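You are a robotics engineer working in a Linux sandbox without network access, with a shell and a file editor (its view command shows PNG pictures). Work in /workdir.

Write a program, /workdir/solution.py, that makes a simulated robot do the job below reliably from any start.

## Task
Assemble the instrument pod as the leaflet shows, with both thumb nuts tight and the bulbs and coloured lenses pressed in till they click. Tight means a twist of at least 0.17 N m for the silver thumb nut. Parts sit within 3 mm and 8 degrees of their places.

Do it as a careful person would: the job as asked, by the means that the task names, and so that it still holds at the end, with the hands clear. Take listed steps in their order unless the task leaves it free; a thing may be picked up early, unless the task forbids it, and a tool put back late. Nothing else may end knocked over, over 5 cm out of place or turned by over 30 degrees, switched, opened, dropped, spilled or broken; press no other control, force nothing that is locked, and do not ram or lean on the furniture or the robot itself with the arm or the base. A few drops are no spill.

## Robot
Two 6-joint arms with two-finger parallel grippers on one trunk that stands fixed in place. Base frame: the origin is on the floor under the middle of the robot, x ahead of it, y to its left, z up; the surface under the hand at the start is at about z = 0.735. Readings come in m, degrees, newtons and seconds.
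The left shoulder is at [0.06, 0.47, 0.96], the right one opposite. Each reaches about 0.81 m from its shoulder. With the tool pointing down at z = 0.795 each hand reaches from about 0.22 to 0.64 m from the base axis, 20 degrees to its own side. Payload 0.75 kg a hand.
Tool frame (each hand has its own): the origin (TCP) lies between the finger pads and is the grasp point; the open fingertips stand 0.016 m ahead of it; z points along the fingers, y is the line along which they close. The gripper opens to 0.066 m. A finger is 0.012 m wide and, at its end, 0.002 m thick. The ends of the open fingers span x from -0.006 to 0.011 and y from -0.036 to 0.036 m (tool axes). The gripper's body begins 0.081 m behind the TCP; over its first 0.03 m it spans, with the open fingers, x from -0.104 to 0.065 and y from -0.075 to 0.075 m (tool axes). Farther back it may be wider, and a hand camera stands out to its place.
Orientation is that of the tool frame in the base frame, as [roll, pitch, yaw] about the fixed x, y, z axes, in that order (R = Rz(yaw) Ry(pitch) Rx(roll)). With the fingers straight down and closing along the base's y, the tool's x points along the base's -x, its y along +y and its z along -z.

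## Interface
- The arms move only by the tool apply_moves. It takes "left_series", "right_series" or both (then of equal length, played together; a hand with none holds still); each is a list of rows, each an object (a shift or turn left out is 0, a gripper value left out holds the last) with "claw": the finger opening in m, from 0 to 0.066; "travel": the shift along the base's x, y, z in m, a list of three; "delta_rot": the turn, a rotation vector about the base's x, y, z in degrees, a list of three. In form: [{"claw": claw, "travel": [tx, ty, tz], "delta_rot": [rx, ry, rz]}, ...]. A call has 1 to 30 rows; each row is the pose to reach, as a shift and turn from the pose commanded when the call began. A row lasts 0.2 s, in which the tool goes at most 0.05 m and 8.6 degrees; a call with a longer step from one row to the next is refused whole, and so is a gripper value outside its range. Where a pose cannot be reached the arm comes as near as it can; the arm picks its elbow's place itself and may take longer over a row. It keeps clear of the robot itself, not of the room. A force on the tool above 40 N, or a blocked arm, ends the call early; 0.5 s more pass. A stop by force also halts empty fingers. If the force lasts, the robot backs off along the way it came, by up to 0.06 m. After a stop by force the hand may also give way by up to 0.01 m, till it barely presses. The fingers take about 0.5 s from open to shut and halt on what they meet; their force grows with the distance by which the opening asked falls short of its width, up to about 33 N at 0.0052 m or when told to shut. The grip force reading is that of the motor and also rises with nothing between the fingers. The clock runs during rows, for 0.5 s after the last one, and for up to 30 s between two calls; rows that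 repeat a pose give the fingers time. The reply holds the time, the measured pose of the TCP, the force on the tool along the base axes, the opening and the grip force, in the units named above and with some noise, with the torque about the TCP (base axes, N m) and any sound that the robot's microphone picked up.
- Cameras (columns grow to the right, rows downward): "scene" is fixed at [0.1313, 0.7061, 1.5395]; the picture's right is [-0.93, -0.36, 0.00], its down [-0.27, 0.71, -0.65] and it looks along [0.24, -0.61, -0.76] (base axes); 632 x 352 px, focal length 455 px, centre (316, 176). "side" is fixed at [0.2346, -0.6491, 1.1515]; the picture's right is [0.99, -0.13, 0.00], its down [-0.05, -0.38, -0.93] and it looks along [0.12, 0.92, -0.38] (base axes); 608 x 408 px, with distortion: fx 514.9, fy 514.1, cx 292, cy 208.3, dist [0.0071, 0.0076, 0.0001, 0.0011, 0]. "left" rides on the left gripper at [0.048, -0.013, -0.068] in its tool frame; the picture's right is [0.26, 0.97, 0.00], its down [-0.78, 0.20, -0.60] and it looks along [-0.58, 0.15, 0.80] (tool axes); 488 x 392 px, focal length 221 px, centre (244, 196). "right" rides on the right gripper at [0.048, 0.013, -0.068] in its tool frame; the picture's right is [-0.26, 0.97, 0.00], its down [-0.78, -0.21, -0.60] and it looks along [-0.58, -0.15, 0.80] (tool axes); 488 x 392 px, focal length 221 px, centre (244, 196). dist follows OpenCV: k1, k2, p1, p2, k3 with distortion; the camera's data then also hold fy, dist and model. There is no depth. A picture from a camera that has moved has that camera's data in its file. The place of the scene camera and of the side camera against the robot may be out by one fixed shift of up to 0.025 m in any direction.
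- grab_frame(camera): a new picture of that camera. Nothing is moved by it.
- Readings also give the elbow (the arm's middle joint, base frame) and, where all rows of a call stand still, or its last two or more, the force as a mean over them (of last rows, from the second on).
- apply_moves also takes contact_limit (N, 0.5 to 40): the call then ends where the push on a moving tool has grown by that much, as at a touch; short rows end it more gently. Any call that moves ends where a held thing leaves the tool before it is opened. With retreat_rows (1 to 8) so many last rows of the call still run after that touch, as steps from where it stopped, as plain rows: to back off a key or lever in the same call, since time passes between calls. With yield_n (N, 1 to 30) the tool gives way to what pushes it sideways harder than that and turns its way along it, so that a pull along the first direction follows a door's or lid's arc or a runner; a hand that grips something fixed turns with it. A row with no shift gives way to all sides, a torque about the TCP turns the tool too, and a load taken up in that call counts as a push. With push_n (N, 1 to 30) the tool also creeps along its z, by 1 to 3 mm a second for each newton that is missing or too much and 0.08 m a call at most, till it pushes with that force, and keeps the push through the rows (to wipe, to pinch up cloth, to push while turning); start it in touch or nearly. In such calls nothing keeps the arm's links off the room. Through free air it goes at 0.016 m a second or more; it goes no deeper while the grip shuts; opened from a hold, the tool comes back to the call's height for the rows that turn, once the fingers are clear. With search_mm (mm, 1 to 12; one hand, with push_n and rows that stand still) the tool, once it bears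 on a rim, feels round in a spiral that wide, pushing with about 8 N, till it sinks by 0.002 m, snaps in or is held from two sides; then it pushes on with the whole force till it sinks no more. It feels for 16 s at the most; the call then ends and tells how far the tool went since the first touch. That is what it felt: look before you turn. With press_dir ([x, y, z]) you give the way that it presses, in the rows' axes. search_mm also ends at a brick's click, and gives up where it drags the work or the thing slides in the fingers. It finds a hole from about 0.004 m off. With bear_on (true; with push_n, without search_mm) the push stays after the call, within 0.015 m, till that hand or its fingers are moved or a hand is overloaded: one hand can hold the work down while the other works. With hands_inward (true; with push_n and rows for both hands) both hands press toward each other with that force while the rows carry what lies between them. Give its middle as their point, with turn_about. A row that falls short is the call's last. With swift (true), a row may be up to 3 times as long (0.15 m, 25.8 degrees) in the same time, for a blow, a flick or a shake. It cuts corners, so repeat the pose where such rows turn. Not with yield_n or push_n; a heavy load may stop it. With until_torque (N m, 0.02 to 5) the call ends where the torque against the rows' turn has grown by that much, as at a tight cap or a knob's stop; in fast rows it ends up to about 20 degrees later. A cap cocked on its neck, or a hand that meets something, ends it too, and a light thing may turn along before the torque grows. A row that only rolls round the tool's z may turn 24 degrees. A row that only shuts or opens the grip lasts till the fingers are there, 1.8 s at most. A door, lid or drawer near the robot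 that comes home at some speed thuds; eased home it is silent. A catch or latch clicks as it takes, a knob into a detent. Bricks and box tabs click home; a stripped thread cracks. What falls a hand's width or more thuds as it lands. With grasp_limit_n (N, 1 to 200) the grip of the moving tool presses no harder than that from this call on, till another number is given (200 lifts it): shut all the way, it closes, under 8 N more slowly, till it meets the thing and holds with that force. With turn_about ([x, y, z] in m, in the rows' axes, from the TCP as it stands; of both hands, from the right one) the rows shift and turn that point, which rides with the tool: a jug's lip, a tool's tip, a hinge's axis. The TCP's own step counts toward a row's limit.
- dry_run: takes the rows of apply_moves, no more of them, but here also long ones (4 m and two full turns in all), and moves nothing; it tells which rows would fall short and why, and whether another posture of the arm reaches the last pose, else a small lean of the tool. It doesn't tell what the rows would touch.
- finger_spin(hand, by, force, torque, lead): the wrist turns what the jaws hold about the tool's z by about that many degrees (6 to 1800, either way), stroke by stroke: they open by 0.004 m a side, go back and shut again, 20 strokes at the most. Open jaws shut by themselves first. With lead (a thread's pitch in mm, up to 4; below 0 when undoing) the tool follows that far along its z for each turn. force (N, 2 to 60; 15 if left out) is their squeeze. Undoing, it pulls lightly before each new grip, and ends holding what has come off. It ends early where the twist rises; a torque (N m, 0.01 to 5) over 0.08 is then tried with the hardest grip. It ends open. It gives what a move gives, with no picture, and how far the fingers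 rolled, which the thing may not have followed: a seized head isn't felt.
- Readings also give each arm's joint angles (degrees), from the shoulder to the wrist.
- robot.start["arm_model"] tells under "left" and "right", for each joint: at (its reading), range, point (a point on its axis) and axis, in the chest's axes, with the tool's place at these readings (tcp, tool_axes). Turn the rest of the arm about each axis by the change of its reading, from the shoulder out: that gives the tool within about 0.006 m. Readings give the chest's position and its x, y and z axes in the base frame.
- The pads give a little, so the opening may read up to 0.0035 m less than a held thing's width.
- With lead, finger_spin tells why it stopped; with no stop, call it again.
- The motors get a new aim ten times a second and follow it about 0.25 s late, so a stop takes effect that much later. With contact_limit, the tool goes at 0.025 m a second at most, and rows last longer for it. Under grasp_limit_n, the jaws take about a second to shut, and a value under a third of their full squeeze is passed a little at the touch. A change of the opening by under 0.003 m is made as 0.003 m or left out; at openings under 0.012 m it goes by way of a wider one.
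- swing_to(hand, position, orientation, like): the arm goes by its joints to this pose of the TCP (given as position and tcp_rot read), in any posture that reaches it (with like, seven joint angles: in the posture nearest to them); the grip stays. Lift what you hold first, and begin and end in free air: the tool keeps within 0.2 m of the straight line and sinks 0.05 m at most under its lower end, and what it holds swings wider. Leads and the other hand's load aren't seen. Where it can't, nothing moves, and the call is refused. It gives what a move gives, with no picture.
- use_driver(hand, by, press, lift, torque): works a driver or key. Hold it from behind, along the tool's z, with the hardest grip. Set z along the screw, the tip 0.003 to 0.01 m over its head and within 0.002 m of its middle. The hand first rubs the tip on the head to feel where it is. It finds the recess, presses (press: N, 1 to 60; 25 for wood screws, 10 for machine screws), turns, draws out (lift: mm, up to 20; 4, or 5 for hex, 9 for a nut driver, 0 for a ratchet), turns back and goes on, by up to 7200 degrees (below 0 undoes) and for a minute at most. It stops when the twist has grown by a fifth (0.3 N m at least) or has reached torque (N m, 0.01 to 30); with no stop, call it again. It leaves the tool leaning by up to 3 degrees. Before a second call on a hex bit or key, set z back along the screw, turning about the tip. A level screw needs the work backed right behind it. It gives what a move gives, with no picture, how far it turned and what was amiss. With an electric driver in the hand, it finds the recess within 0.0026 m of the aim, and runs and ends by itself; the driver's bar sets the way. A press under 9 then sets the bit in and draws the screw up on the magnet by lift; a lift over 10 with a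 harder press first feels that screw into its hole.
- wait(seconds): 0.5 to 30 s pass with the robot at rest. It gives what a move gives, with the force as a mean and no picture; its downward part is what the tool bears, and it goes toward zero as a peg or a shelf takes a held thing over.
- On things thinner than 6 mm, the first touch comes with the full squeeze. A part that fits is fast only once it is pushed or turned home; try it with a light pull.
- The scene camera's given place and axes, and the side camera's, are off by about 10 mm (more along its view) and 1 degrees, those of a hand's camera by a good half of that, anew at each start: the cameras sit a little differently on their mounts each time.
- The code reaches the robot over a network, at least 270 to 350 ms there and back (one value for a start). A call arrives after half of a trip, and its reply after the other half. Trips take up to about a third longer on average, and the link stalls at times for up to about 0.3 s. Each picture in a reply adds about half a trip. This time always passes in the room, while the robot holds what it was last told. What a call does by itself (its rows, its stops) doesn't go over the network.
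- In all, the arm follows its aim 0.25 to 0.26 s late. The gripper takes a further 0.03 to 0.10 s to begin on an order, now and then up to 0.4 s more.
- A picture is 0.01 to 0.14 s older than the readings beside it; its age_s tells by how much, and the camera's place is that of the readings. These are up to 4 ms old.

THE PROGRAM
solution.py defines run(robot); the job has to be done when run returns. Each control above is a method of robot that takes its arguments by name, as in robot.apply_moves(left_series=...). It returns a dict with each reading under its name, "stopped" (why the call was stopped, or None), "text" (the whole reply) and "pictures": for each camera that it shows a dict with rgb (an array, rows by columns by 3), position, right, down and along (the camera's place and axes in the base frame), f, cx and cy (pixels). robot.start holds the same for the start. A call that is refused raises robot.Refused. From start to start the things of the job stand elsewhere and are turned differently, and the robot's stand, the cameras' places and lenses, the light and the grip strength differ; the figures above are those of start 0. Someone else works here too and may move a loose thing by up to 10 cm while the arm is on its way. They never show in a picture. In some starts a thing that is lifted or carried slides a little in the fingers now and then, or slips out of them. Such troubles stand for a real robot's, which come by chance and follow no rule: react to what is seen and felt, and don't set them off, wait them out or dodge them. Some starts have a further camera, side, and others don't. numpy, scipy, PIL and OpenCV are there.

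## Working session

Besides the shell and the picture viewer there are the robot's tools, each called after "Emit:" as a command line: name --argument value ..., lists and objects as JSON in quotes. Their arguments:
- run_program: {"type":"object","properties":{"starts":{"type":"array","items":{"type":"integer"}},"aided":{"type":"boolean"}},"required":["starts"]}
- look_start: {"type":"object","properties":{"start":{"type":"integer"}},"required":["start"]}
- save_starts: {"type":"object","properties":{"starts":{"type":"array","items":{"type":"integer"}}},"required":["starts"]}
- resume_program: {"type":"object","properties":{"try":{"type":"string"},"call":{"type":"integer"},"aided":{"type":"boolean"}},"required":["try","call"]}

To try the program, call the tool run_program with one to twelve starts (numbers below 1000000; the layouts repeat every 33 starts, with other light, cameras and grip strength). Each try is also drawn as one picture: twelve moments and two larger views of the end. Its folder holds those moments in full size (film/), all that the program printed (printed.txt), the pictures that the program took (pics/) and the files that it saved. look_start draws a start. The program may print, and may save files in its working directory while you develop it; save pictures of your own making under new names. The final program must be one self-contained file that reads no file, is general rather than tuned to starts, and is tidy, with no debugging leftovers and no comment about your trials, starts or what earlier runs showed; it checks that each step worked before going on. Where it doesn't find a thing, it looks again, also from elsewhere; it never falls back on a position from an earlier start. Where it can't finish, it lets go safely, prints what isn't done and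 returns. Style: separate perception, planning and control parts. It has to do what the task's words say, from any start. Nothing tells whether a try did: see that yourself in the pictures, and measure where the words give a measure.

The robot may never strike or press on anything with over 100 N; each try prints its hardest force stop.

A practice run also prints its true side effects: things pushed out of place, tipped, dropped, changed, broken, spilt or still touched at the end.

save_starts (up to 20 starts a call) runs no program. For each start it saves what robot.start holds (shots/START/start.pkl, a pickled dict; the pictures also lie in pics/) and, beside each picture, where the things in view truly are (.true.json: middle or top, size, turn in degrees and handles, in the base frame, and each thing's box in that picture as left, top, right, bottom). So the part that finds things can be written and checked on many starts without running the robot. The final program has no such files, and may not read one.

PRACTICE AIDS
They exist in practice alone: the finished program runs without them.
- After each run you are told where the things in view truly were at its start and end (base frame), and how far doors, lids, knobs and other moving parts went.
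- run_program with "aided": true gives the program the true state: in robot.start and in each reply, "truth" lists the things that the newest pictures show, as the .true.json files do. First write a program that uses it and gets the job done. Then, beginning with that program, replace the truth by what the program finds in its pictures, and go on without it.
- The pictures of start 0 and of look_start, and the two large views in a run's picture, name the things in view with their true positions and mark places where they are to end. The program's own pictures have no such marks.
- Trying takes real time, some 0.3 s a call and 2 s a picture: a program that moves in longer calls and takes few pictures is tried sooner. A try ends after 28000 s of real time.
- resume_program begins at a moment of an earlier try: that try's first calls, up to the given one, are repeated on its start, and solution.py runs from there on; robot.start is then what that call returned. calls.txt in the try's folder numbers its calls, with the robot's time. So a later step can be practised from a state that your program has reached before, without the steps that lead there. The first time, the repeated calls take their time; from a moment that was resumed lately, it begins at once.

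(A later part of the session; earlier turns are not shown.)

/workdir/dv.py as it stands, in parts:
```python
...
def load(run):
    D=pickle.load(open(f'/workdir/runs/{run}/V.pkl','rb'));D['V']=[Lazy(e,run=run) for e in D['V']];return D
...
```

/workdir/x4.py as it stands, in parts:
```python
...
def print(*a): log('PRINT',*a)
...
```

Emit:
run_program --starts '[103,107,108,111,113,115,118,119,124,125,126,128]'

```text
start 103: the program ran to its end; ended at 1947 s after 1061 calls; force stops 0; side effects: none; picture: runs/024_start103/film.png
truly, at the start (base frame, m): black pod back middle [0.415, 0.02, 0.77], turned -90.0 degrees; speedometer middle [0.506, 0.218, 0.762], turned -89.0 degrees; fuel gauge middle [0.606, 0.203, 0.752], turned 0.0 degrees; teal pod fascia middle [0.532, 0.02, 0.759], turned -90.0 degrees; small panel bulb middle [0.247, 0.16, 0.741], turned 33.0 degrees; small panel bulb middle [0.352, 0.173, 0.751], turned -92.0 degrees; small panel bulb middle [0.323, 0.296, 0.751], turned 55.0 degrees; silver thumb nut middle [0.529, -0.166, 0.751], turned -11.0 degrees; silver thumb nut middle [0.517, -0.237, 0.751], turned -32.0 degrees; green warning lens middle [0.312, -0.145, 0.751], turned 179.0 degrees; blue warning lens middle [0.356, -0.308, 0.741], turned -123.0 degrees; red warning lens middle [0.366, -0.163, 0.751], turned -117.0 degrees; pod parts board middle [0.435, 0.02, 0.745], turned -90.0 degrees
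truly, at the end (base frame, m): black pod back middle [0.409, 0.028, 0.77], turned -101.0 degrees; speedometer middle [0.419, 0.071, 0.766], turned -100.0 degrees; fuel gauge middle [0.4, -0.025, 0.766], turned -100.0 degrees; teal pod fascia middle [0.409, 0.028, 0.778], turned -101.0 degrees; small panel bulb middle [0.407, 0.02, 0.763], turned -176.0 degrees; small panel bulb middle [0.432, 0.015, 0.763], turned 169.0 degrees; small panel bulb middle [0.383, 0.025, 0.763], turned 63.0 degrees; silver thumb nut middle [0.427, 0.121, 0.789], turned -119.0 degrees; silver thumb nut middle [0.391, -0.065, 0.789], turned 155.0 degrees; green warning lens middle [0.432, 0.015, 0.794], turned -161.0 degrees; blue warning lens middle [0.408, 0.02, 0.794], turned -160.0 degrees; red warning lens middle [0.383, 0.025, 0.794], turned -160.0 degrees; yellow patch lead middle [0.564, -0.465, 0.737]; red patch lead middle [0.564, -0.595, 0.737]; orange work shirt middle [0.639, 0.545, 0.781], its own corners (two of the hem, then the upper outer ends) [[0.599, 0.585, 0.737], [0.533, 0.511, 0.737], [0.655, 0.485, 0.736], [0.563, 0.652, 0.736]], the middle of its top edge [0.64, 0.547, 0.737], 12% lying open
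A thumb nut is tight, with a twist of 0.27 N m read.
Trying again: the pod has moved
A thumb nut is tight, with a twist of 0.25 N m read.
The instrument pod is assembled.

start 107: the program ran to its end; ended at 1931 s after 1011 calls; force stops 0; side effects: none; picture: runs/024_start107/film.png
truly, at the start (base frame, m): black pod back middle [0.365, 0.12, 0.77], turned -90.0 degrees; speedometer middle [0.449, 0.434, 0.759], turned 17.0 degrees; fuel gauge middle [0.35, 0.384, 0.762], turned 5.0 degrees; teal pod fascia middle [0.482, 0.12, 0.759], turned -90.0 degrees; small panel bulb middle [0.288, 0.277, 0.751], turned 42.0 degrees; small panel bulb middle [0.293, 0.211, 0.751], turned 74.0 degrees; small panel bulb middle [0.273, 0.392, 0.751], turned -42.0 degrees; silver thumb nut middle [0.559, 0.139, 0.741], turned -15.0 degrees; silver thumb nut middle [0.506, -0.121, 0.751], turned 104.0 degrees; green warning lens middle [0.302, -0.086, 0.751], turned 21.0 degrees; blue warning lens middle [0.224, 0.066, 0.744], turned 33.0 degrees; red warning lens middle [0.372, -0.033, 0.751], turned 13.0 degrees; pod parts board middle [0.385, 0.12, 0.745], turned -90.0 degrees; orange work shirt middle [0.589, 0.645, 0.781], its own corners (two of the hem, then the upper outer ends) [[0.549, 0.685, 0.737], [0.483, 0.61, 0.737], [0.605, 0.585, 0.736], [0.513, 0.751, 0.736]], the middle of its top edge [0.59, 0.647, 0.737], 12% lying open; pod leaflet middle [0.719, 0.177, 0.868], turned -89.0 degrees; yellow patch lead middle [0.514, -0.365, 0.737]
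truly, at the end (base frame, m): black pod back middle [0.358, 0.126, 0.77], turned -98.0 degrees; speedometer middle [0.366, 0.17, 0.766], turned -98.0 degrees; fuel gauge middle [0.353, 0.073, 0.766], turned -95.0 degrees; teal pod fascia middle [0.358, 0.126, 0.778], turned -98.0 degrees; small panel bulb middle [0.357, 0.118, 0.763], turned 85.0 degrees; small panel bulb middle [0.382, 0.114, 0.763], turned -157.0 degrees; small panel bulb middle [0.332, 0.121, 0.763], turned 68.0 degrees; silver thumb nut middle [0.37, 0.22, 0.789], turned 104.0 degrees; silver thumb nut middle [0.345, 0.031, 0.789], turned 58.0 degrees; green warning lens middle [0.382, 0.115, 0.794], turned -82.0 degrees; blue warning lens middle [0.357, 0.118, 0.794], turned 52.0 degrees; red warning lens middle [0.333, 0.121, 0.794], turned -83.0 degrees; red patch lead middle [0.514, -0.495, 0.737]; yellow patch lead middle [0.514, -0.365, 0.737]; red plug middle [0.609, -0.531, 0.741], turned -90.0 degrees; orange work shirt middle [0.589, 0.645, 0.781], its own corners (two of the hem, then the upper outer ends) [[0.549, 0.685, 0.737], [0.483, 0.61, 0.737], [0.605, 0.585, 0.736], [0.513, 0.751, 0.736]], the middle of its top edge [0.59, 0.647, 0.737], 12% lying open
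Trying again: the speedometer has moved
Trying again: the speedometer was not where it had been
A thumb nut is tight, with a twist of 0.28 N m read.
A thumb nut is tight, with a twist of 0.28 N m read.
The instrument pod is assembled.

start 108: the program ran to its end; ended at 2057 s after 1076 calls; force stops 0; side effects: none; picture: runs/024_start108/film.png
truly, at the start (base frame, m): black pod back middle [0.415, -0.08, 0.77], turned -90.0 degrees; speedometer middle [0.433, 0.191, 0.762], turned 13.0 degrees; fuel gauge middle [0.535, 0.104, 0.762], turned 76.0 degrees; teal pod fascia middle [0.532, -0.08, 0.759], turned -90.0 degrees; small panel bulb middle [0.293, -0.018, 0.751], turned -121.0 degrees; small panel bulb middle [0.321, 0.05, 0.751], turned -56.0 degrees; small panel bulb middle [0.336, 0.229, 0.741], turned -153.0 degrees; silver thumb nut middle [0.432, -0.26, 0.751], turned -110.0 degrees; silver thumb nut middle [0.547, -0.294, 0.751], turned 102.0 degrees; green warning lens middle [0.296, -0.276, 0.751], turned -141.0 degrees; blue warning lens middle [0.484, -0.353, 0.751], turned -16.0 degrees; red warning lens middle [0.495, -0.254, 0.751], turned 83.0 degrees; pod parts board middle [0.435, -0.08, 0.745], turned -90.0 degrees; yellow patch lead middle [0.564, -0.565, 0.737]
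truly, at the end (base frame, m): black pod back middle [0.412, -0.086, 0.77], turned -96.0 degrees; speedometer middle [0.418, -0.042, 0.766], turned -95.0 degrees; fuel gauge middle [0.407, -0.139, 0.766], turned -98.0 degrees; teal pod fascia middle [0.412, -0.086, 0.778], turned -96.0 degrees; small panel bulb middle [0.436, -0.097, 0.763], turned 159.0 degrees; small panel bulb middle [0.411, -0.094, 0.763], turned -171.0 degrees; small panel bulb middle [0.386, -0.092, 0.763], turned 175.0 degrees; silver thumb nut middle [0.422, 0.008, 0.789], turned 103.0 degrees; silver thumb nut middle [0.401, -0.181, 0.789], turned 147.0 degrees; green warning lens middle [0.436, -0.097, 0.794], turned 159.0 degrees; blue warning lens middle [0.411, -0.094, 0.794], turned 159.0 degrees; red warning lens middle [0.386, -0.091, 0.794], turned 143.0 degrees; yellow patch lead middle [0.564, -0.565, 0.737]; orange work shirt middle [0.639, 0.445, 0.781], its own corners (two of the hem, then the upper outer ends) [[0.599, 0.485, 0.737], [0.533, 0.41, 0.737], [0.655, 0.385, 0.736], [0.563, 0.551, 0.736]], the middle of its top edge [0.64, 0.447, 0.737], 12% lying open
Trying again: the fuel gauge was not where it had been
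A thumb nut is tight, with a twist of 0.26 N m read.
A thumb nut is tight, with a twist of 0.28 N m read.
The instrument pod is assembled.

start 111: the program ran to its end; ended at 1762 s after 993 calls; force stops 0; side effects: none; picture: runs/024_start111/film.png
truly, at the start (base frame, m): black pod back middle [0.363, 0.017, 0.77], turned -88.0 degrees; speedometer middle [0.308, 0.368, 0.752], turned 174.0 degrees; fuel gauge middle [0.513, 0.229, 0.762], turned -3.0 degrees; teal pod fascia middle [0.48, 0.021, 0.759], turned -88.0 degrees; small panel bulb middle [0.251, 0.306, 0.751], turned 59.0 degrees; small panel bulb middle [0.276, 0.146, 0.751], turned 42.0 degrees; small panel bulb middle [0.243, 0.068, 0.751], turned -107.0 degrees; silver thumb nut middle [0.397, -0.158, 0.751], turned 119.0 degrees; silver thumb nut middle [0.502, -0.187, 0.751], turned -23.0 degrees; green warning lens middle [0.417, -0.263, 0.751], turned -67.0 degrees; blue warning lens middle [0.313, -0.138, 0.751], turned -75.0 degrees; red warning lens middle [0.485, -0.118, 0.751], turned -103.0 degrees; pod parts board middle [0.383, 0.018, 0.745], turned -88.0 degrees
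truly, at the end (base frame, m): black pod back middle [0.361, 0.028, 0.77], turned -99.0 degrees; speedometer middle [0.37, 0.072, 0.766], turned -100.0 degrees; fuel gauge middle [0.354, -0.025, 0.766], turned -101.0 degrees; teal pod fascia middle [0.361, 0.028, 0.778], turned -99.0 degrees; small panel bulb middle [0.335, 0.024, 0.763], turned 66.0 degrees; small panel bulb middle [0.36, 0.02, 0.763], turned 81.0 degrees; small panel bulb middle [0.385, 0.016, 0.763], turned -147.0 degrees; silver thumb nut middle [0.376, 0.122, 0.789], turned 114.0 degrees; silver thumb nut middle [0.346, -0.066, 0.789], turned -22.0 degrees; green warning lens middle [0.385, 0.016, 0.794], turned -83.0 degrees; blue warning lens middle [0.36, 0.02, 0.794], turned -84.0 degrees; red warning lens middle [0.336, 0.023, 0.794], turned -84.0 degrees; yellow patch lead middle [0.514, -0.465, 0.737]; orange work shirt middle [0.589, 0.545, 0.781], its own corners (two of the hem, then the upper outer ends) [[0.549, 0.585, 0.737], [0.483, 0.511, 0.737], [0.605, 0.485, 0.736], [0.513, 0.652, 0.736]], the middle of its top edge [0.59, 0.547, 0.737], 12% lying open; red patch lead middle [0.514, -0.595, 0.737]; yellow plug middle [0.609, -0.429, 0.741], turned -90.0 degrees
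A thumb nut is tight, with a twist of 0.29 N m read.
A thumb nut is tight, with a twist of 0.26 N m read.
The instrument pod is assembled.

start 113: the program ran to its end; ended at 2048 s after 1105 calls; force stops 0; side effects: none; picture: runs/024_start113/film.png
truly, at the start (base frame, m): black pod back middle [0.482, -0.053, 0.77], turned -89.0 degrees; speedometer middle [0.432, 0.307, 0.752], turned 4.0 degrees; fuel gauge middle [0.593, 0.103, 0.762], turned -26.0 degrees; teal pod fascia middle [0.599, -0.051, 0.759], turned -89.0 degrees; small panel bulb middle [0.404, 0.004, 0.751], turned -166.0 degrees; small panel bulb middle [0.377, 0.121, 0.751], turned 44.0 degrees; small panel bulb middle [0.33, 0.102, 0.741], turned 88.0 degrees; silver thumb nut middle [0.516, -0.193, 0.751], turned -149.0 degrees; silver thumb nut middle [0.614, -0.339, 0.751], turned -115.0 degrees; green warning lens middle [0.333, -0.026, 0.741], turned 170.0 degrees; blue warning lens middle [0.359, -0.102, 0.751], turned -172.0 degrees; red warning lens middle [0.444, -0.192, 0.751], turned -136.0 degrees; pod parts board middle [0.502, -0.052, 0.745], turned -89.0 degrees
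truly, at the end (base frame, m): black pod back middle [0.465, -0.051, 0.77], turned -91.0 degrees; speedometer middle [0.468, -0.006, 0.766], turned -92.0 degrees; fuel gauge middle [0.465, -0.104, 0.766], turned -94.0 degrees; teal pod fascia middle [0.465, -0.05, 0.778], turned -91.0 degrees; small panel bulb middle [0.49, -0.059, 0.763], turned 178.0 degrees; small panel bulb middle [0.465, -0.059, 0.763], turned -166.0 degrees; small panel bulb middle [0.44, -0.058, 0.763], turned 164.0 degrees; silver thumb nut middle [0.467, 0.044, 0.789], turned 82.0 degrees; silver thumb nut middle [0.463, -0.146, 0.789], turned 141.0 degrees; green warning lens middle [0.49, -0.059, 0.794], turned 103.0 degrees; blue warning lens middle [0.465, -0.058, 0.794], turned 178.0 degrees; red warning lens middle [0.44, -0.058, 0.794], turned 179.0 degrees; yellow patch lead middle [0.614, -0.515, 0.737]
A thumb nut is tight, with a twist of 0.26 N m read.
A thumb nut is tight, with a twist of 0.26 N m read.
The instrument pod is assembled.

start 115: the program ran to its end; ended at 1755 s after 974 calls; force stops 0; side effects: none; picture: runs/024_start115/film.png
truly, at the start (base frame, m): black pod back middle [0.42, 0.015, 0.77], turned -92.0 degrees; speedometer middle [0.46, 0.296, 0.762], turned -9.0 degrees; fuel gauge middle [0.574, 0.235, 0.762], turned -128.0 degrees; teal pod fascia middle [0.537, 0.011, 0.759], turned -92.0 degrees; small panel bulb middle [0.336, 0.367, 0.741], turned 100.0 degrees; small panel bulb middle [0.311, 0.295, 0.751], turned 53.0 degrees; small panel bulb middle [0.309, 0.192, 0.751], turned 81.0 degrees; silver thumb nut middle [0.377, -0.132, 0.751], turned -138.0 degrees; silver thumb nut middle [0.567, -0.232, 0.751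], turned -31.0 degrees; green warning lens middle [0.462, -0.297, 0.741], turned -122.0 degrees; blue warning lens middle [0.384, -0.282, 0.751], turned -93.0 degrees; red warning lens middle [0.44, -0.153, 0.751], turned 70.0 degrees; pod parts board middle [0.44, 0.014, 0.745], turned -92.0 degrees
truly, at the end (base frame, m): black pod back middle [0.415, 0.017, 0.77], turned -100.0 degrees; speedometer middle [0.424, 0.061, 0.766], turned -102.0 degrees; fuel gauge middle [0.408, -0.035, 0.766], turned -98.0 degrees; teal pod fascia middle [0.415, 0.018, 0.778], turned -100.0 degrees; small panel bulb middle [0.389, 0.014, 0.763], turned 96.0 degrees; small panel bulb middle [0.414, 0.009, 0.763], turned 155.0 degrees; small panel bulb middle [0.438, 0.005, 0.763], turned 170.0 degrees; silver thumb nut middle [0.432, 0.111, 0.789], turned -119.0 degrees; silver thumb nut middle [0.398, -0.076, 0.789], turned -134.0 degrees; green warning lens middle [0.439, 0.006, 0.794], turned -85.0 degrees; blue warning lens middle [0.414, 0.01, 0.794], turned -175.0 degrees; red warning lens middle [0.389, 0.014, 0.794], turned -160.0 degrees; yellow patch lead middle [0.564, -0.465, 0.737]; red patch lead middle [0.564, -0.595, 0.737]; orange work shirt middle [0.639, 0.545, 0.781], its own corners (two of the hem, then the upper outer ends) [[0.599, 0.585, 0.737], [0.533, 0.51, 0.737], [0.655, 0.485, 0.736], [0.563, 0.651, 0.736]], the middle of its top edge [0.64, 0.547, 0.737], 12% lying open
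Trying again: no way was found to bring the fascia to its place
Trying again: no way was found to bring the fascia to its place
Trying again: no way was found to bring the fascia to its place
Trying again: no way was found to bring the fascia to its place
A thumb nut is tight, with a twist of 0.30 N m read.
A thumb nut is tight, with a twist of 0.31 N m read.
The instrument pod is assembled.

start 118: the program ran to its end; ended at 1716 s after 943 calls; force stops 0; side effects: none; picture: runs/024_start118/film.png
truly, at the start (base frame, m): black pod back middle [0.41, -0.034, 0.77], turned -87.0 degrees; speedometer middle [0.442, 0.133, 0.762], turned -3.0 degrees; fuel gauge middle [0.47, 0.234, 0.762], turned 122.0 degrees; teal pod fascia middle [0.527, -0.028, 0.759], turned -87.0 degrees; small panel bulb middle [0.307, 0.164, 0.751], turned -5.0 degrees; small panel bulb middle [0.331, 0.0, 0.751], turned -173.0 degrees; small panel bulb middle [0.319, 0.117, 0.751], turned -14.0 degrees; silver thumb nut middle [0.547, -0.208, 0.751], turned -145.0 degrees; silver thumb nut middle [0.515, -0.294, 0.751], turned -55.0 degrees; green warning lens middle [0.446, -0.319, 0.751], turned -113.0 degrees; blue warning lens middle [0.3, -0.243, 0.751], turned 165.0 degrees; red warning lens middle [0.48, -0.164, 0.751], turned 106.0 degrees; pod parts board middle [0.43, -0.033, 0.745], turned -87.0 degrees
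truly, at the end (base frame, m): black pod back middle [0.413, -0.035, 0.77], turned -96.0 degrees; speedometer middle [0.419, 0.009, 0.766], turned -97.0 degrees; fuel gauge middle [0.409, -0.088, 0.766], turned -98.0 degrees; teal pod fascia middle [0.413, -0.036, 0.778], turned -96.0 degrees; small panel bulb middle [0.387, -0.041, 0.763], turned -21.0 degrees; small panel bulb middle [0.437, -0.046, 0.763], turned 175.0 degrees; small panel bulb middle [0.412, -0.043, 0.763], turned 159.0 degrees; silver thumb nut middle [0.422, 0.059, 0.789], turned -146.0 degrees; silver thumb nut middle [0.403, -0.13, 0.789], turned -88.0 degrees; green warning lens middle [0.437, -0.046, 0.794], turned -81.0 degrees; blue warning lens middle [0.412, -0.044, 0.794], turned 174.0 degrees; red warning lens middle [0.387, -0.041, 0.794], turned -96.0 degrees; yellow patch lead middle [0.564, -0.565, 0.737]; orange work shirt middle [0.639, 0.445, 0.781], its own corners (two of the hem, then the upper outer ends) [[0.599, 0.485, 0.737], [0.533, 0.41, 0.737], [0.655, 0.385, 0.736], [0.563, 0.551, 0.736]], the middle of its top edge [0.64, 0.447, 0.737], 12% lying open
Trying again: the bulb has moved
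Trying again: the bulb was not where it had been
A thumb nut is tight, with a twist of 0.32 N m read.
A thumb nut is tight, with a twist of 0.39 N m read.
The instrument pod is assembled.

start 119: the program ran to its end; ended at 1841 s after 1011 calls; force stops 0; side effects: none; picture: runs/024_start119/film.png
truly, at the start (base frame, m): black pod back middle [0.435, 0.033, 0.77], turned -90.0 degrees; speedometer middle [0.438, 0.305, 0.762], turned 25.0 degrees; fuel gauge middle [0.437, 0.198, 0.762], turned -176.0 degrees; teal pod fascia middle [0.552, 0.032, 0.759], turned -90.0 degrees; small panel bulb middle [0.359, 0.131, 0.751], turned -102.0 degrees; small panel bulb middle [0.355, 0.189, 0.751], turned -136.0 degrees; small panel bulb middle [0.327, 0.038, 0.751], turned 84.0 degrees; silver thumb nut middle [0.585, -0.113, 0.751], turned -160.0 degrees; silver thumb nut middle [0.606, -0.226, 0.747], turned -106.0 degrees; green warning lens middle [0.485, -0.304, 0.741], turned -176.0 degrees; blue warning lens middle [0.47, -0.196, 0.751], turned -96.0 degrees; red warning lens middle [0.542, -0.143, 0.751], turned 45.0 degrees; pod parts board middle [0.455, 0.033, 0.745], turned -90.0 degrees; yellow patch lead middle [0.564, -0.465, 0.737]
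truly, at the end (base frame, m): black pod back middle [0.425, 0.037, 0.77], turned -97.0 degrees; speedometer middle [0.432, 0.081, 0.766], turned -98.0 degrees; fuel gauge middle [0.42, -0.016, 0.766], turned -100.0 degrees; teal pod fascia middle [0.425, 0.037, 0.778], turned -97.0 degrees; small panel bulb middle [0.424, 0.029, 0.763], turned 158.0 degrees; small panel bulb middle [0.4, 0.032, 0.763], turned 174.0 degrees; small panel bulb middle [0.449, 0.026, 0.763], turned 174.0 degrees; silver thumb nut middle [0.436, 0.131, 0.789], turned 108.0 degrees; silver thumb nut middle [0.414, -0.058, 0.789], turned 129.0 degrees; green warning lens middle [0.449, 0.026, 0.794], turned -96.0 degrees; blue warning lens middle [0.424, 0.029, 0.794], turned -173.0 degrees; red warning lens middle [0.4, 0.032, 0.794], turned -147.0 degrees; yellow patch lead middle [0.564, -0.465, 0.737]; red patch lead middle [0.564, -0.595, 0.737]; orange work shirt middle [0.639, 0.545, 0.781], its own corners (two of the hem, then the upper outer ends) [[0.599, 0.585, 0.737], [0.533, 0.51, 0.737], [0.655, 0.485, 0.736], [0.563, 0.651, 0.736]], the middle of its top edge [0.64, 0.547, 0.737], 12% lying open
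A thumb nut is tight, with a twist of 0.29 N m read.
A thumb nut is tight, with a twist of 0.30 N m read.
The instrument pod is assembled.

start 124: the program ran to its end; ended at 823 s after 556 calls; force stops 0; side effects: pod bulb1 on the floor; picture: runs/024_start124/film.png
truly, at the start (base frame, m): black pod back middle [0.372, 0.164, 0.77], turned -89.0 degrees; speedometer middle [0.331, 0.486, 0.757], turned -58.0 degrees; fuel gauge middle [0.431, 0.359, 0.762], turned 100.0 degrees; teal pod fascia middle [0.489, 0.166, 0.759], turned -89.0 degrees; small panel bulb middle [0.288, 0.284, 0.751], turned 160.0 degrees; small panel bulb middle [0.244, 0.375, 0.751], turned 137.0 degrees; small panel bulb middle [0.302, 0.224, 0.751], turned 100.0 degrees; silver thumb nut middle [0.479, 0.021, 0.751], turned -21.0 degrees; silver thumb nut middle [0.512, -0.145, 0.747], turned -179.0 degrees; green warning lens middle [0.218, 0.065, 0.741], turned -108.0 degrees; blue warning lens middle [0.297, -0.171, 0.741], turned -12.0 degrees; red warning lens middle [0.534, 0.003, 0.751], turned -44.0 degrees; pod parts board middle [0.392, 0.164, 0.745], turned -89.0 degrees; yellow patch lead middle [0.514, -0.315, 0.737]; yellow plug middle [0.609, -0.279, 0.741], turned -90.0 degrees; pod leaflet middle [0.729, 0.173, 0.868], turned -81.0 degrees
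truly, at the end (base frame, m): black pod back middle [0.369, 0.161, 0.77], turned -90.0 degrees; speedometer middle [0.331, 0.486, 0.757], turned -58.0 degrees; fuel gauge middle [0.431, 0.359, 0.762], turned 100.0 degrees; teal pod fascia middle [0.489, 0.166, 0.759], turned -89.0 degrees; small panel bulb middle [0.369, 0.153, 0.763], turned -134.0 degrees; small panel bulb middle [0.437, -0.326, 0.006], turned 10.0 degrees; small panel bulb middle [0.394, 0.153, 0.763], turned -149.0 degrees; silver thumb nut middle [0.479, 0.021, 0.751], turned -21.0 degrees; silver thumb nut middle [0.512, -0.145, 0.747], turned -179.0 degrees; green warning lens middle [0.218, 0.065, 0.741], turned -108.0 degrees; blue warning lens middle [0.297, -0.171, 0.741], turned -12.0 degrees; red warning lens middle [0.534, 0.003, 0.752], turned -14.0 degrees; red patch lead middle [0.514, -0.445, 0.737]; yellow patch lead middle [0.514, -0.315, 0.737]; pod parts board middle [0.392, 0.164, 0.745], turned -89.0 degrees; red plug middle [0.609, -0.409, 0.741], turned -90.0 degrees
Trying again: the right camera's picture did not match the board
Trying again: the bulb was not where it had been
Trying again: no bulb was found
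Trying again: no bulb was found
Trying again: no bulb was found
Trying again: no bulb was found
Trying again: no bulb was found
Stopped because no bulb was found. Not done: bulb, speedometer, fuel gauge, fascia, thumb nut, thumb nut, green lens, blue lens, red lens.

start 125: the program ran to its end; ended at 2180 s after 1160 calls; force stops 0; side effects: none; picture: runs/024_start125/film.png
truly, at the start (base frame, m): black pod back middle [0.407, 0.041, 0.77], turned -91.0 degrees; speedometer middle [0.448, 0.352, 0.759], turned -130.0 degrees; fuel gauge middle [0.44, 0.187, 0.762], turned 98.0 degrees; teal pod fascia middle [0.524, 0.039, 0.759], turned -91.0 degrees; small panel bulb middle [0.31, 0.272, 0.751], turned -164.0 degrees; small panel bulb middle [0.335, 0.12, 0.751], turned 94.0 degrees; small panel bulb middle [0.331, 0.079, 0.751], turned 92.0 degrees; silver thumb nut middle [0.608, -0.006, 0.741], turned -24.0 degrees; silver thumb nut middle [0.495, -0.236, 0.751], turned 133.0 degrees; green warning lens middle [0.426, -0.201, 0.751], turned 65.0 degrees; blue warning lens middle [0.283, -0.087, 0.751], turned -111.0 degrees; red warning lens middle [0.411, -0.134, 0.751], turned -166.0 degrees; pod parts board middle [0.427, 0.041, 0.745], turned -91.0 degrees
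truly, at the end (base frame, m): black pod back middle [0.403, 0.041, 0.77], turned -100.0 degrees; speedometer middle [0.414, 0.084, 0.766], turned -101.0 degrees; fuel gauge middle [0.396, -0.012, 0.766], turned -100.0 degrees; teal pod fascia middle [0.404, 0.041, 0.778], turned -100.0 degrees; small panel bulb middle [0.377, 0.037, 0.763], turned -86.0 degrees; small panel bulb middle [0.402, 0.033, 0.763], turned 155.0 degrees; small panel bulb middle [0.426, 0.028, 0.763], turned 171.0 degrees; silver thumb nut middle [0.42, 0.134, 0.789], turned -152.0 degrees; silver thumb nut middle [0.386, -0.053, 0.789], turned -68.0 degrees; green warning lens middle [0.427, 0.029, 0.794], turned -160.0 degrees; blue warning lens middle [0.402, 0.033, 0.794], turned 79.0 degrees; red warning lens middle [0.378, 0.038, 0.794], turned -160.0 degrees; yellow patch lead middle [0.564, -0.465, 0.737]; red patch lead middle [0.564, -0.595, 0.737]; orange work shirt middle [0.639, 0.545, 0.781], its own corners (two of the hem, then the upper outer ends) [[0.599, 0.585, 0.737], [0.533, 0.51, 0.737], [0.655, 0.485, 0.736], [0.563, 0.651, 0.736]], the middle of its top edge [0.64, 0.547, 0.737], 12% lying open
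Trying again: the bulb has moved
Trying again: the fascia would not go into its place
Trying again: no way was found to bring the thumb nut to its place
A thumb nut is tight, with a twist of 0.27 N m read.
A thumb nut is tight, with a twist of 0.26 N m read.
The instrument pod is assembled.

start 126: the program ran to its end; ended at 1874 s after 1026 calls; force stops 0; side effects: none; picture: runs/024_start126/film.png
truly, at the start (base frame, m): black pod back middle [0.363, -0.021, 0.77], turned -86.0 degrees; speedometer middle [0.475, 0.251, 0.762], turned -123.0 degrees; fuel gauge middle [0.474, 0.145, 0.762], turned 14.0 degrees; teal pod fascia middle [0.48, -0.014, 0.759], turned -86.0 degrees; small panel bulb middle [0.248, 0.194, 0.751], turned 115.0 degrees; small panel bulb middle [0.23, 0.122, 0.751], turned 145.0 degrees; small panel bulb middle [0.252, 0.154, 0.751], turned 27.0 degrees; silver thumb nut middle [0.488, -0.16, 0.751], turned -74.0 degrees; silver thumb nut middle [0.466, -0.312, 0.751], turned 0.0 degrees; green warning lens middle [0.274, 0.062, 0.751], turned 41.0 degrees; blue warning lens middle [0.29, -0.008, 0.751], turned 57.0 degrees; red warning lens middle [0.381, -0.159, 0.751], turned 59.0 degrees; pod parts board middle [0.383, -0.02, 0.745], turned -86.0 degrees; orange work shirt middle [0.589, 0.495, 0.781], its own corners (two of the hem, then the upper outer ends) [[0.549, 0.535, 0.737], [0.483, 0.461, 0.737], [0.605, 0.435, 0.736], [0.513, 0.602, 0.736]], the middle of its top edge [0.59, 0.497, 0.737], 12% lying open; pod leaflet middle [0.688, -0.02, 0.868], turned -96.0 degrees
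truly, at the end (base frame, m): black pod back middle [0.361, -0.011, 0.77], turned -93.0 degrees; speedometer middle [0.365, 0.034, 0.766], turned -93.0 degrees; fuel gauge middle [0.361, -0.064, 0.766], turned -90.0 degrees; teal pod fascia middle [0.362, -0.011, 0.778], turned -93.0 degrees; small panel bulb middle [0.336, -0.017, 0.763], turned 98.0 degrees; small panel bulb middle [0.386, -0.02, 0.763], turned 132.0 degrees; small panel bulb middle [0.361, -0.019, 0.763], turned 71.0 degrees; silver thumb nut middle [0.367, 0.084, 0.789], turned -130.0 degrees; silver thumb nut middle [0.356, -0.106, 0.789], turned -41.0 degrees; green warning lens middle [0.386, -0.02, 0.794], turned 86.0 degrees; blue warning lens middle [0.361, -0.019, 0.794], turned 87.0 degrees; red warning lens middle [0.336, -0.018, 0.794], turned -93.0 degrees; yellow patch lead middle [0.514, -0.515, 0.737]; orange work shirt middle [0.589, 0.495, 0.781], its own corners (two of the hem, then the upper outer ends) [[0.549, 0.535, 0.737], [0.483, 0.461, 0.737], [0.605, 0.435, 0.736], [0.513, 0.602, 0.736]], the middle of its top edge [0.59, 0.497, 0.737], 12% lying open; red patch lead middle [0.514, -0.645, 0.737]; yellow plug middle [0.609, -0.479, 0.741], turned -90.0 degrees
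A thumb nut is tight, with a twist of 0.39 N m read.
A thumb nut is tight, with a twist of 0.34 N m read.
The instrument pod is assembled.

start 128: the program ran to its end; ended at 2044 s after 1090 calls; force stops 0; side effects: none; picture: runs/024_start128/film.png
truly, at the start (base frame, m): black pod back middle [0.365, 0.07, 0.77], turned -90.0 degrees; speedometer middle [0.484, 0.365, 0.762], turned -71.0 degrees; fuel gauge middle [0.526, 0.226, 0.762], turned -71.0 degrees; teal pod fascia middle [0.482, 0.07, 0.759], turned -90.0 degrees; small panel bulb middle [0.257, 0.241, 0.751], turned -172.0 degrees; small panel bulb middle [0.272, 0.095, 0.751], turned 174.0 degrees; small panel bulb middle [0.234, 0.014, 0.741], turned -4.0 degrees; silver thumb nut middle [0.549, -0.069, 0.741], turned -11.0 degrees; silver thumb nut middle [0.456, -0.194, 0.751], turned 160.0 degrees; green warning lens middle [0.312, -0.123, 0.751], turned -74.0 degrees; blue warning lens middle [0.3, -0.184, 0.751], turned -91.0 degrees; red warning lens middle [0.566, -0.035, 0.741], turned -150.0 degrees; pod parts board middle [0.385, 0.07, 0.745], turned -90.0 degrees; pod leaflet middle [0.698, 0.149, 0.868], turned -89.0 degrees; orange work shirt middle [0.589, 0.595, 0.781], its own corners (two of the hem, then the upper outer ends) [[0.549, 0.635, 0.737], [0.483, 0.56, 0.737], [0.605, 0.535, 0.736], [0.513, 0.701, 0.736]], the middle of its top edge [0.59, 0.597, 0.737], 12% lying open
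truly, at the end (base frame, m): black pod back middle [0.358, 0.07, 0.77], turned -94.0 degrees; speedometer middle [0.363, 0.115, 0.766], turned -93.0 degrees; fuel gauge middle [0.356, 0.017, 0.766], turned -95.0 degrees; teal pod fascia middle [0.358, 0.07, 0.778], turned -94.0 degrees; small panel bulb middle [0.332, 0.064, 0.763], turned 71.0 degrees; small panel bulb middle [0.382, 0.06, 0.763], turned -154.0 degrees; small panel bulb middle [0.357, 0.062, 0.763], turned 117.0 degrees; silver thumb nut middle [0.364, 0.165, 0.789], turned -12.0 degrees; silver thumb nut middle [0.351, -0.025, 0.789], turned 0.0 degrees; green warning lens middle [0.382, 0.06, 0.794], turned -78.0 degrees; blue warning lens middle [0.357, 0.062, 0.794], turned -79.0 degrees; red warning lens middle [0.332, 0.064, 0.794], turned 101.0 degrees; yellow patch lead middle [0.514, -0.415, 0.737]; red patch lead middle [0.514, -0.545, 0.737]; orange work shirt middle [0.589, 0.595, 0.781], its own corners (two of the hem, then the upper outer ends) [[0.549, 0.635, 0.737], [0.483, 0.56, 0.737], [0.605, 0.535, 0.736], [0.513, 0.701, 0.736]], the middle of its top edge [0.59, 0.597, 0.737], 12% lying open; yellow plug middle [0.609, -0.451, 0.741], turned -90.0 degrees
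Trying again: the fuel gauge would not go into its place
A thumb nut is tight, with a twist of 0.26 N m read.
A thumb nut is tight, with a twist of 0.24 N m read.
Trying again: the right arm fell short: stopped in row 6 (right hand): the held thing left the tool; the commanded pose is now the measured one
The instrument pod is assembled.
```

```bash
cd /workdir
ls runs/024_start124 runs/024_start124/pics | head -30; grep -n "heard" runs/024_start124/calls.txt | head; sed -n 1,3p runs/024_start124/calls.txt | cut -c1-200; cat > b.py <<'EOF'
from dv import *
D=load('023_start91')
for i in list(range(66,76))+list(range(108,146)):
    k,kw,r=D['calls'][i]
    b=[(t['centre'],t['yaw']) for t in r.get('truth') or [] if 'bulb' in t['name'] and (t['centre'][0]<.285 or t['centre'][2]<.7)]
    print(i,k[:5],r.get('t'),b,end=' | ')
EOF
python3 b.py
```

```text
runs/024_start124:
calls.txt
film
film.png
pics
printed.txt
solution.py

runs/024_start124/pics:
000_left.json
000_left.png
000_right.json
000_right.png
000_scene.json
000_scene.png
000_side.json
000_side.png
003_left.json
003_left.png
006_left.json
006_left.png
008_left.json
008_left.png
010_left.json
010_left.png
014_left.json
014_left.png
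017_left.json
017_left.png
019_left.json
1 2.2 s swing_to
2 3.8 s swing_to
3 4.1 s grab_frame
66 grab_ None [([0.244, 0.375, 0.751], 137.0)] | 67 apply 117.9 [([0.244, 0.375, 0.751], 137.0)] | 68 swing 119.1 [([0.244, 0.375, 0.751], 137.0)] | 69 swing 121.7 [([0.244, 0.375, 0.751], 137.0)] | 70 swing 122.9 [([0.244, 0.375, 0.751], 137.0)] | 71 apply 125.3 [([0.244, 0.375, 0.751], 137.0)] | 72 grab_ None [([0.244, 0.375, 0.751], 137.0)] | 73 apply 128.6 [([0.244, 0.375, 0.751], 137.0)] | 74 apply 129.8 [([0.244, 0.375, 0.751], 138.0)] | 75 apply 132.5 [([0.244, 0.375, 0.751], 138.0)] | 108 swing 189.8 [([0.244, 0.375, 0.751], 138.0)] | 109 grab_ None [([0.244, 0.375, 0.751], 138.0)] | 110 swing 195.8 [([0.244, 0.375, 0.751], 138.0)] | 111 grab_ None [([0.244, 0.375, 0.751], 138.0)] | 112 swing 198.7 [([0.244, 0.375, 0.751], 138.0)] | 113 grab_ None [([0.244, 0.375, 0.751], 138.0)] | 114 apply 203.8 [([0.244, 0.375, 0.751], 138.0)] | 115 swing 206.0 [([0.244, 0.375, 0.751], 138.0)] | 116 apply 208.3 [([0.244, 0.375, 0.751], 138.0)] | 117 grab_ None [([0.244, 0.375, 0.751], 138.0)] | 118 apply 211.5 [([0.244, 0.375, 0.751], 138.0)] | 119 apply 212.8 [([0.244, 0.375, 0.751], 138.0)] | 120 apply 215.4 [([0.244, 0.375, 0.751], 138.0)] | 121 grab_ None [([0.244, 0.375, 0.751], 138.0)] | 122 swing 218.2 [([0.244, 0.375, 0.751], 138.0)] | 123 grab_ None [([0.244, 0.375, 0.751], 138.0)] | 124 apply 221.4 [([0.244, 0.375, 0.751], 138.0)] | 125 apply 223.8 [([0.244, 0.375, 0.751], 138.0)] | 126 apply 225.1 [([0.244, 0.375, 0.751], 138.0)] | 127 apply 227.9 [([0.244, 0.375, 0.751], 138.0)] | 128 swing 229.9 [([0.244, 0.375, 0.751], 138.0)] | 129 grab_ None [([0.244, 0.375, 0.751], 138.0)] | 130 swing 232.6 [([0.244, 0.375, 0.751], 138.0)] | 131 grab_ None [([0.244, 0.375, 0.751], 138.0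)] | 132 apply 234.8 [([0.244, 0.375, 0.751], 138.0)] | 133 swing 236.0 [([0.244, 0.375, 0.751], 138.0)] | 134 swing 237.9 [([0.244, 0.375, 0.751], 138.0)] | 135 swing 239.9 [([0.244, 0.375, 0.751], 138.0)] | 136 swing 241.8 [([0.244, 0.375, 0.751], 138.0)] | 137 swing 243.0 [([0.244, 0.375, 0.751], 138.0)] | 138 apply 245.3 [([0.244, 0.375, 0.751], 138.0)] | 139 grab_ None [([0.244, 0.375, 0.751], 138.0)] | 140 apply 248.6 [([0.244, 0.375, 0.751], 138.0)] | 141 apply 250.4 [([0.183, 0.383, 0.714], 33.0)] | 142 apply 251.7 [([0.34, 0.007, 0.01], -95.0)] | 143 apply 254.4 [([0.341, 0.007, 0.006], -81.0)] | 144 grab_ None [([0.341, 0.007, 0.006], -81.0)] | 145 swing 256.4 [([0.341, 0.007, 0.006], -81.0)] | 
```

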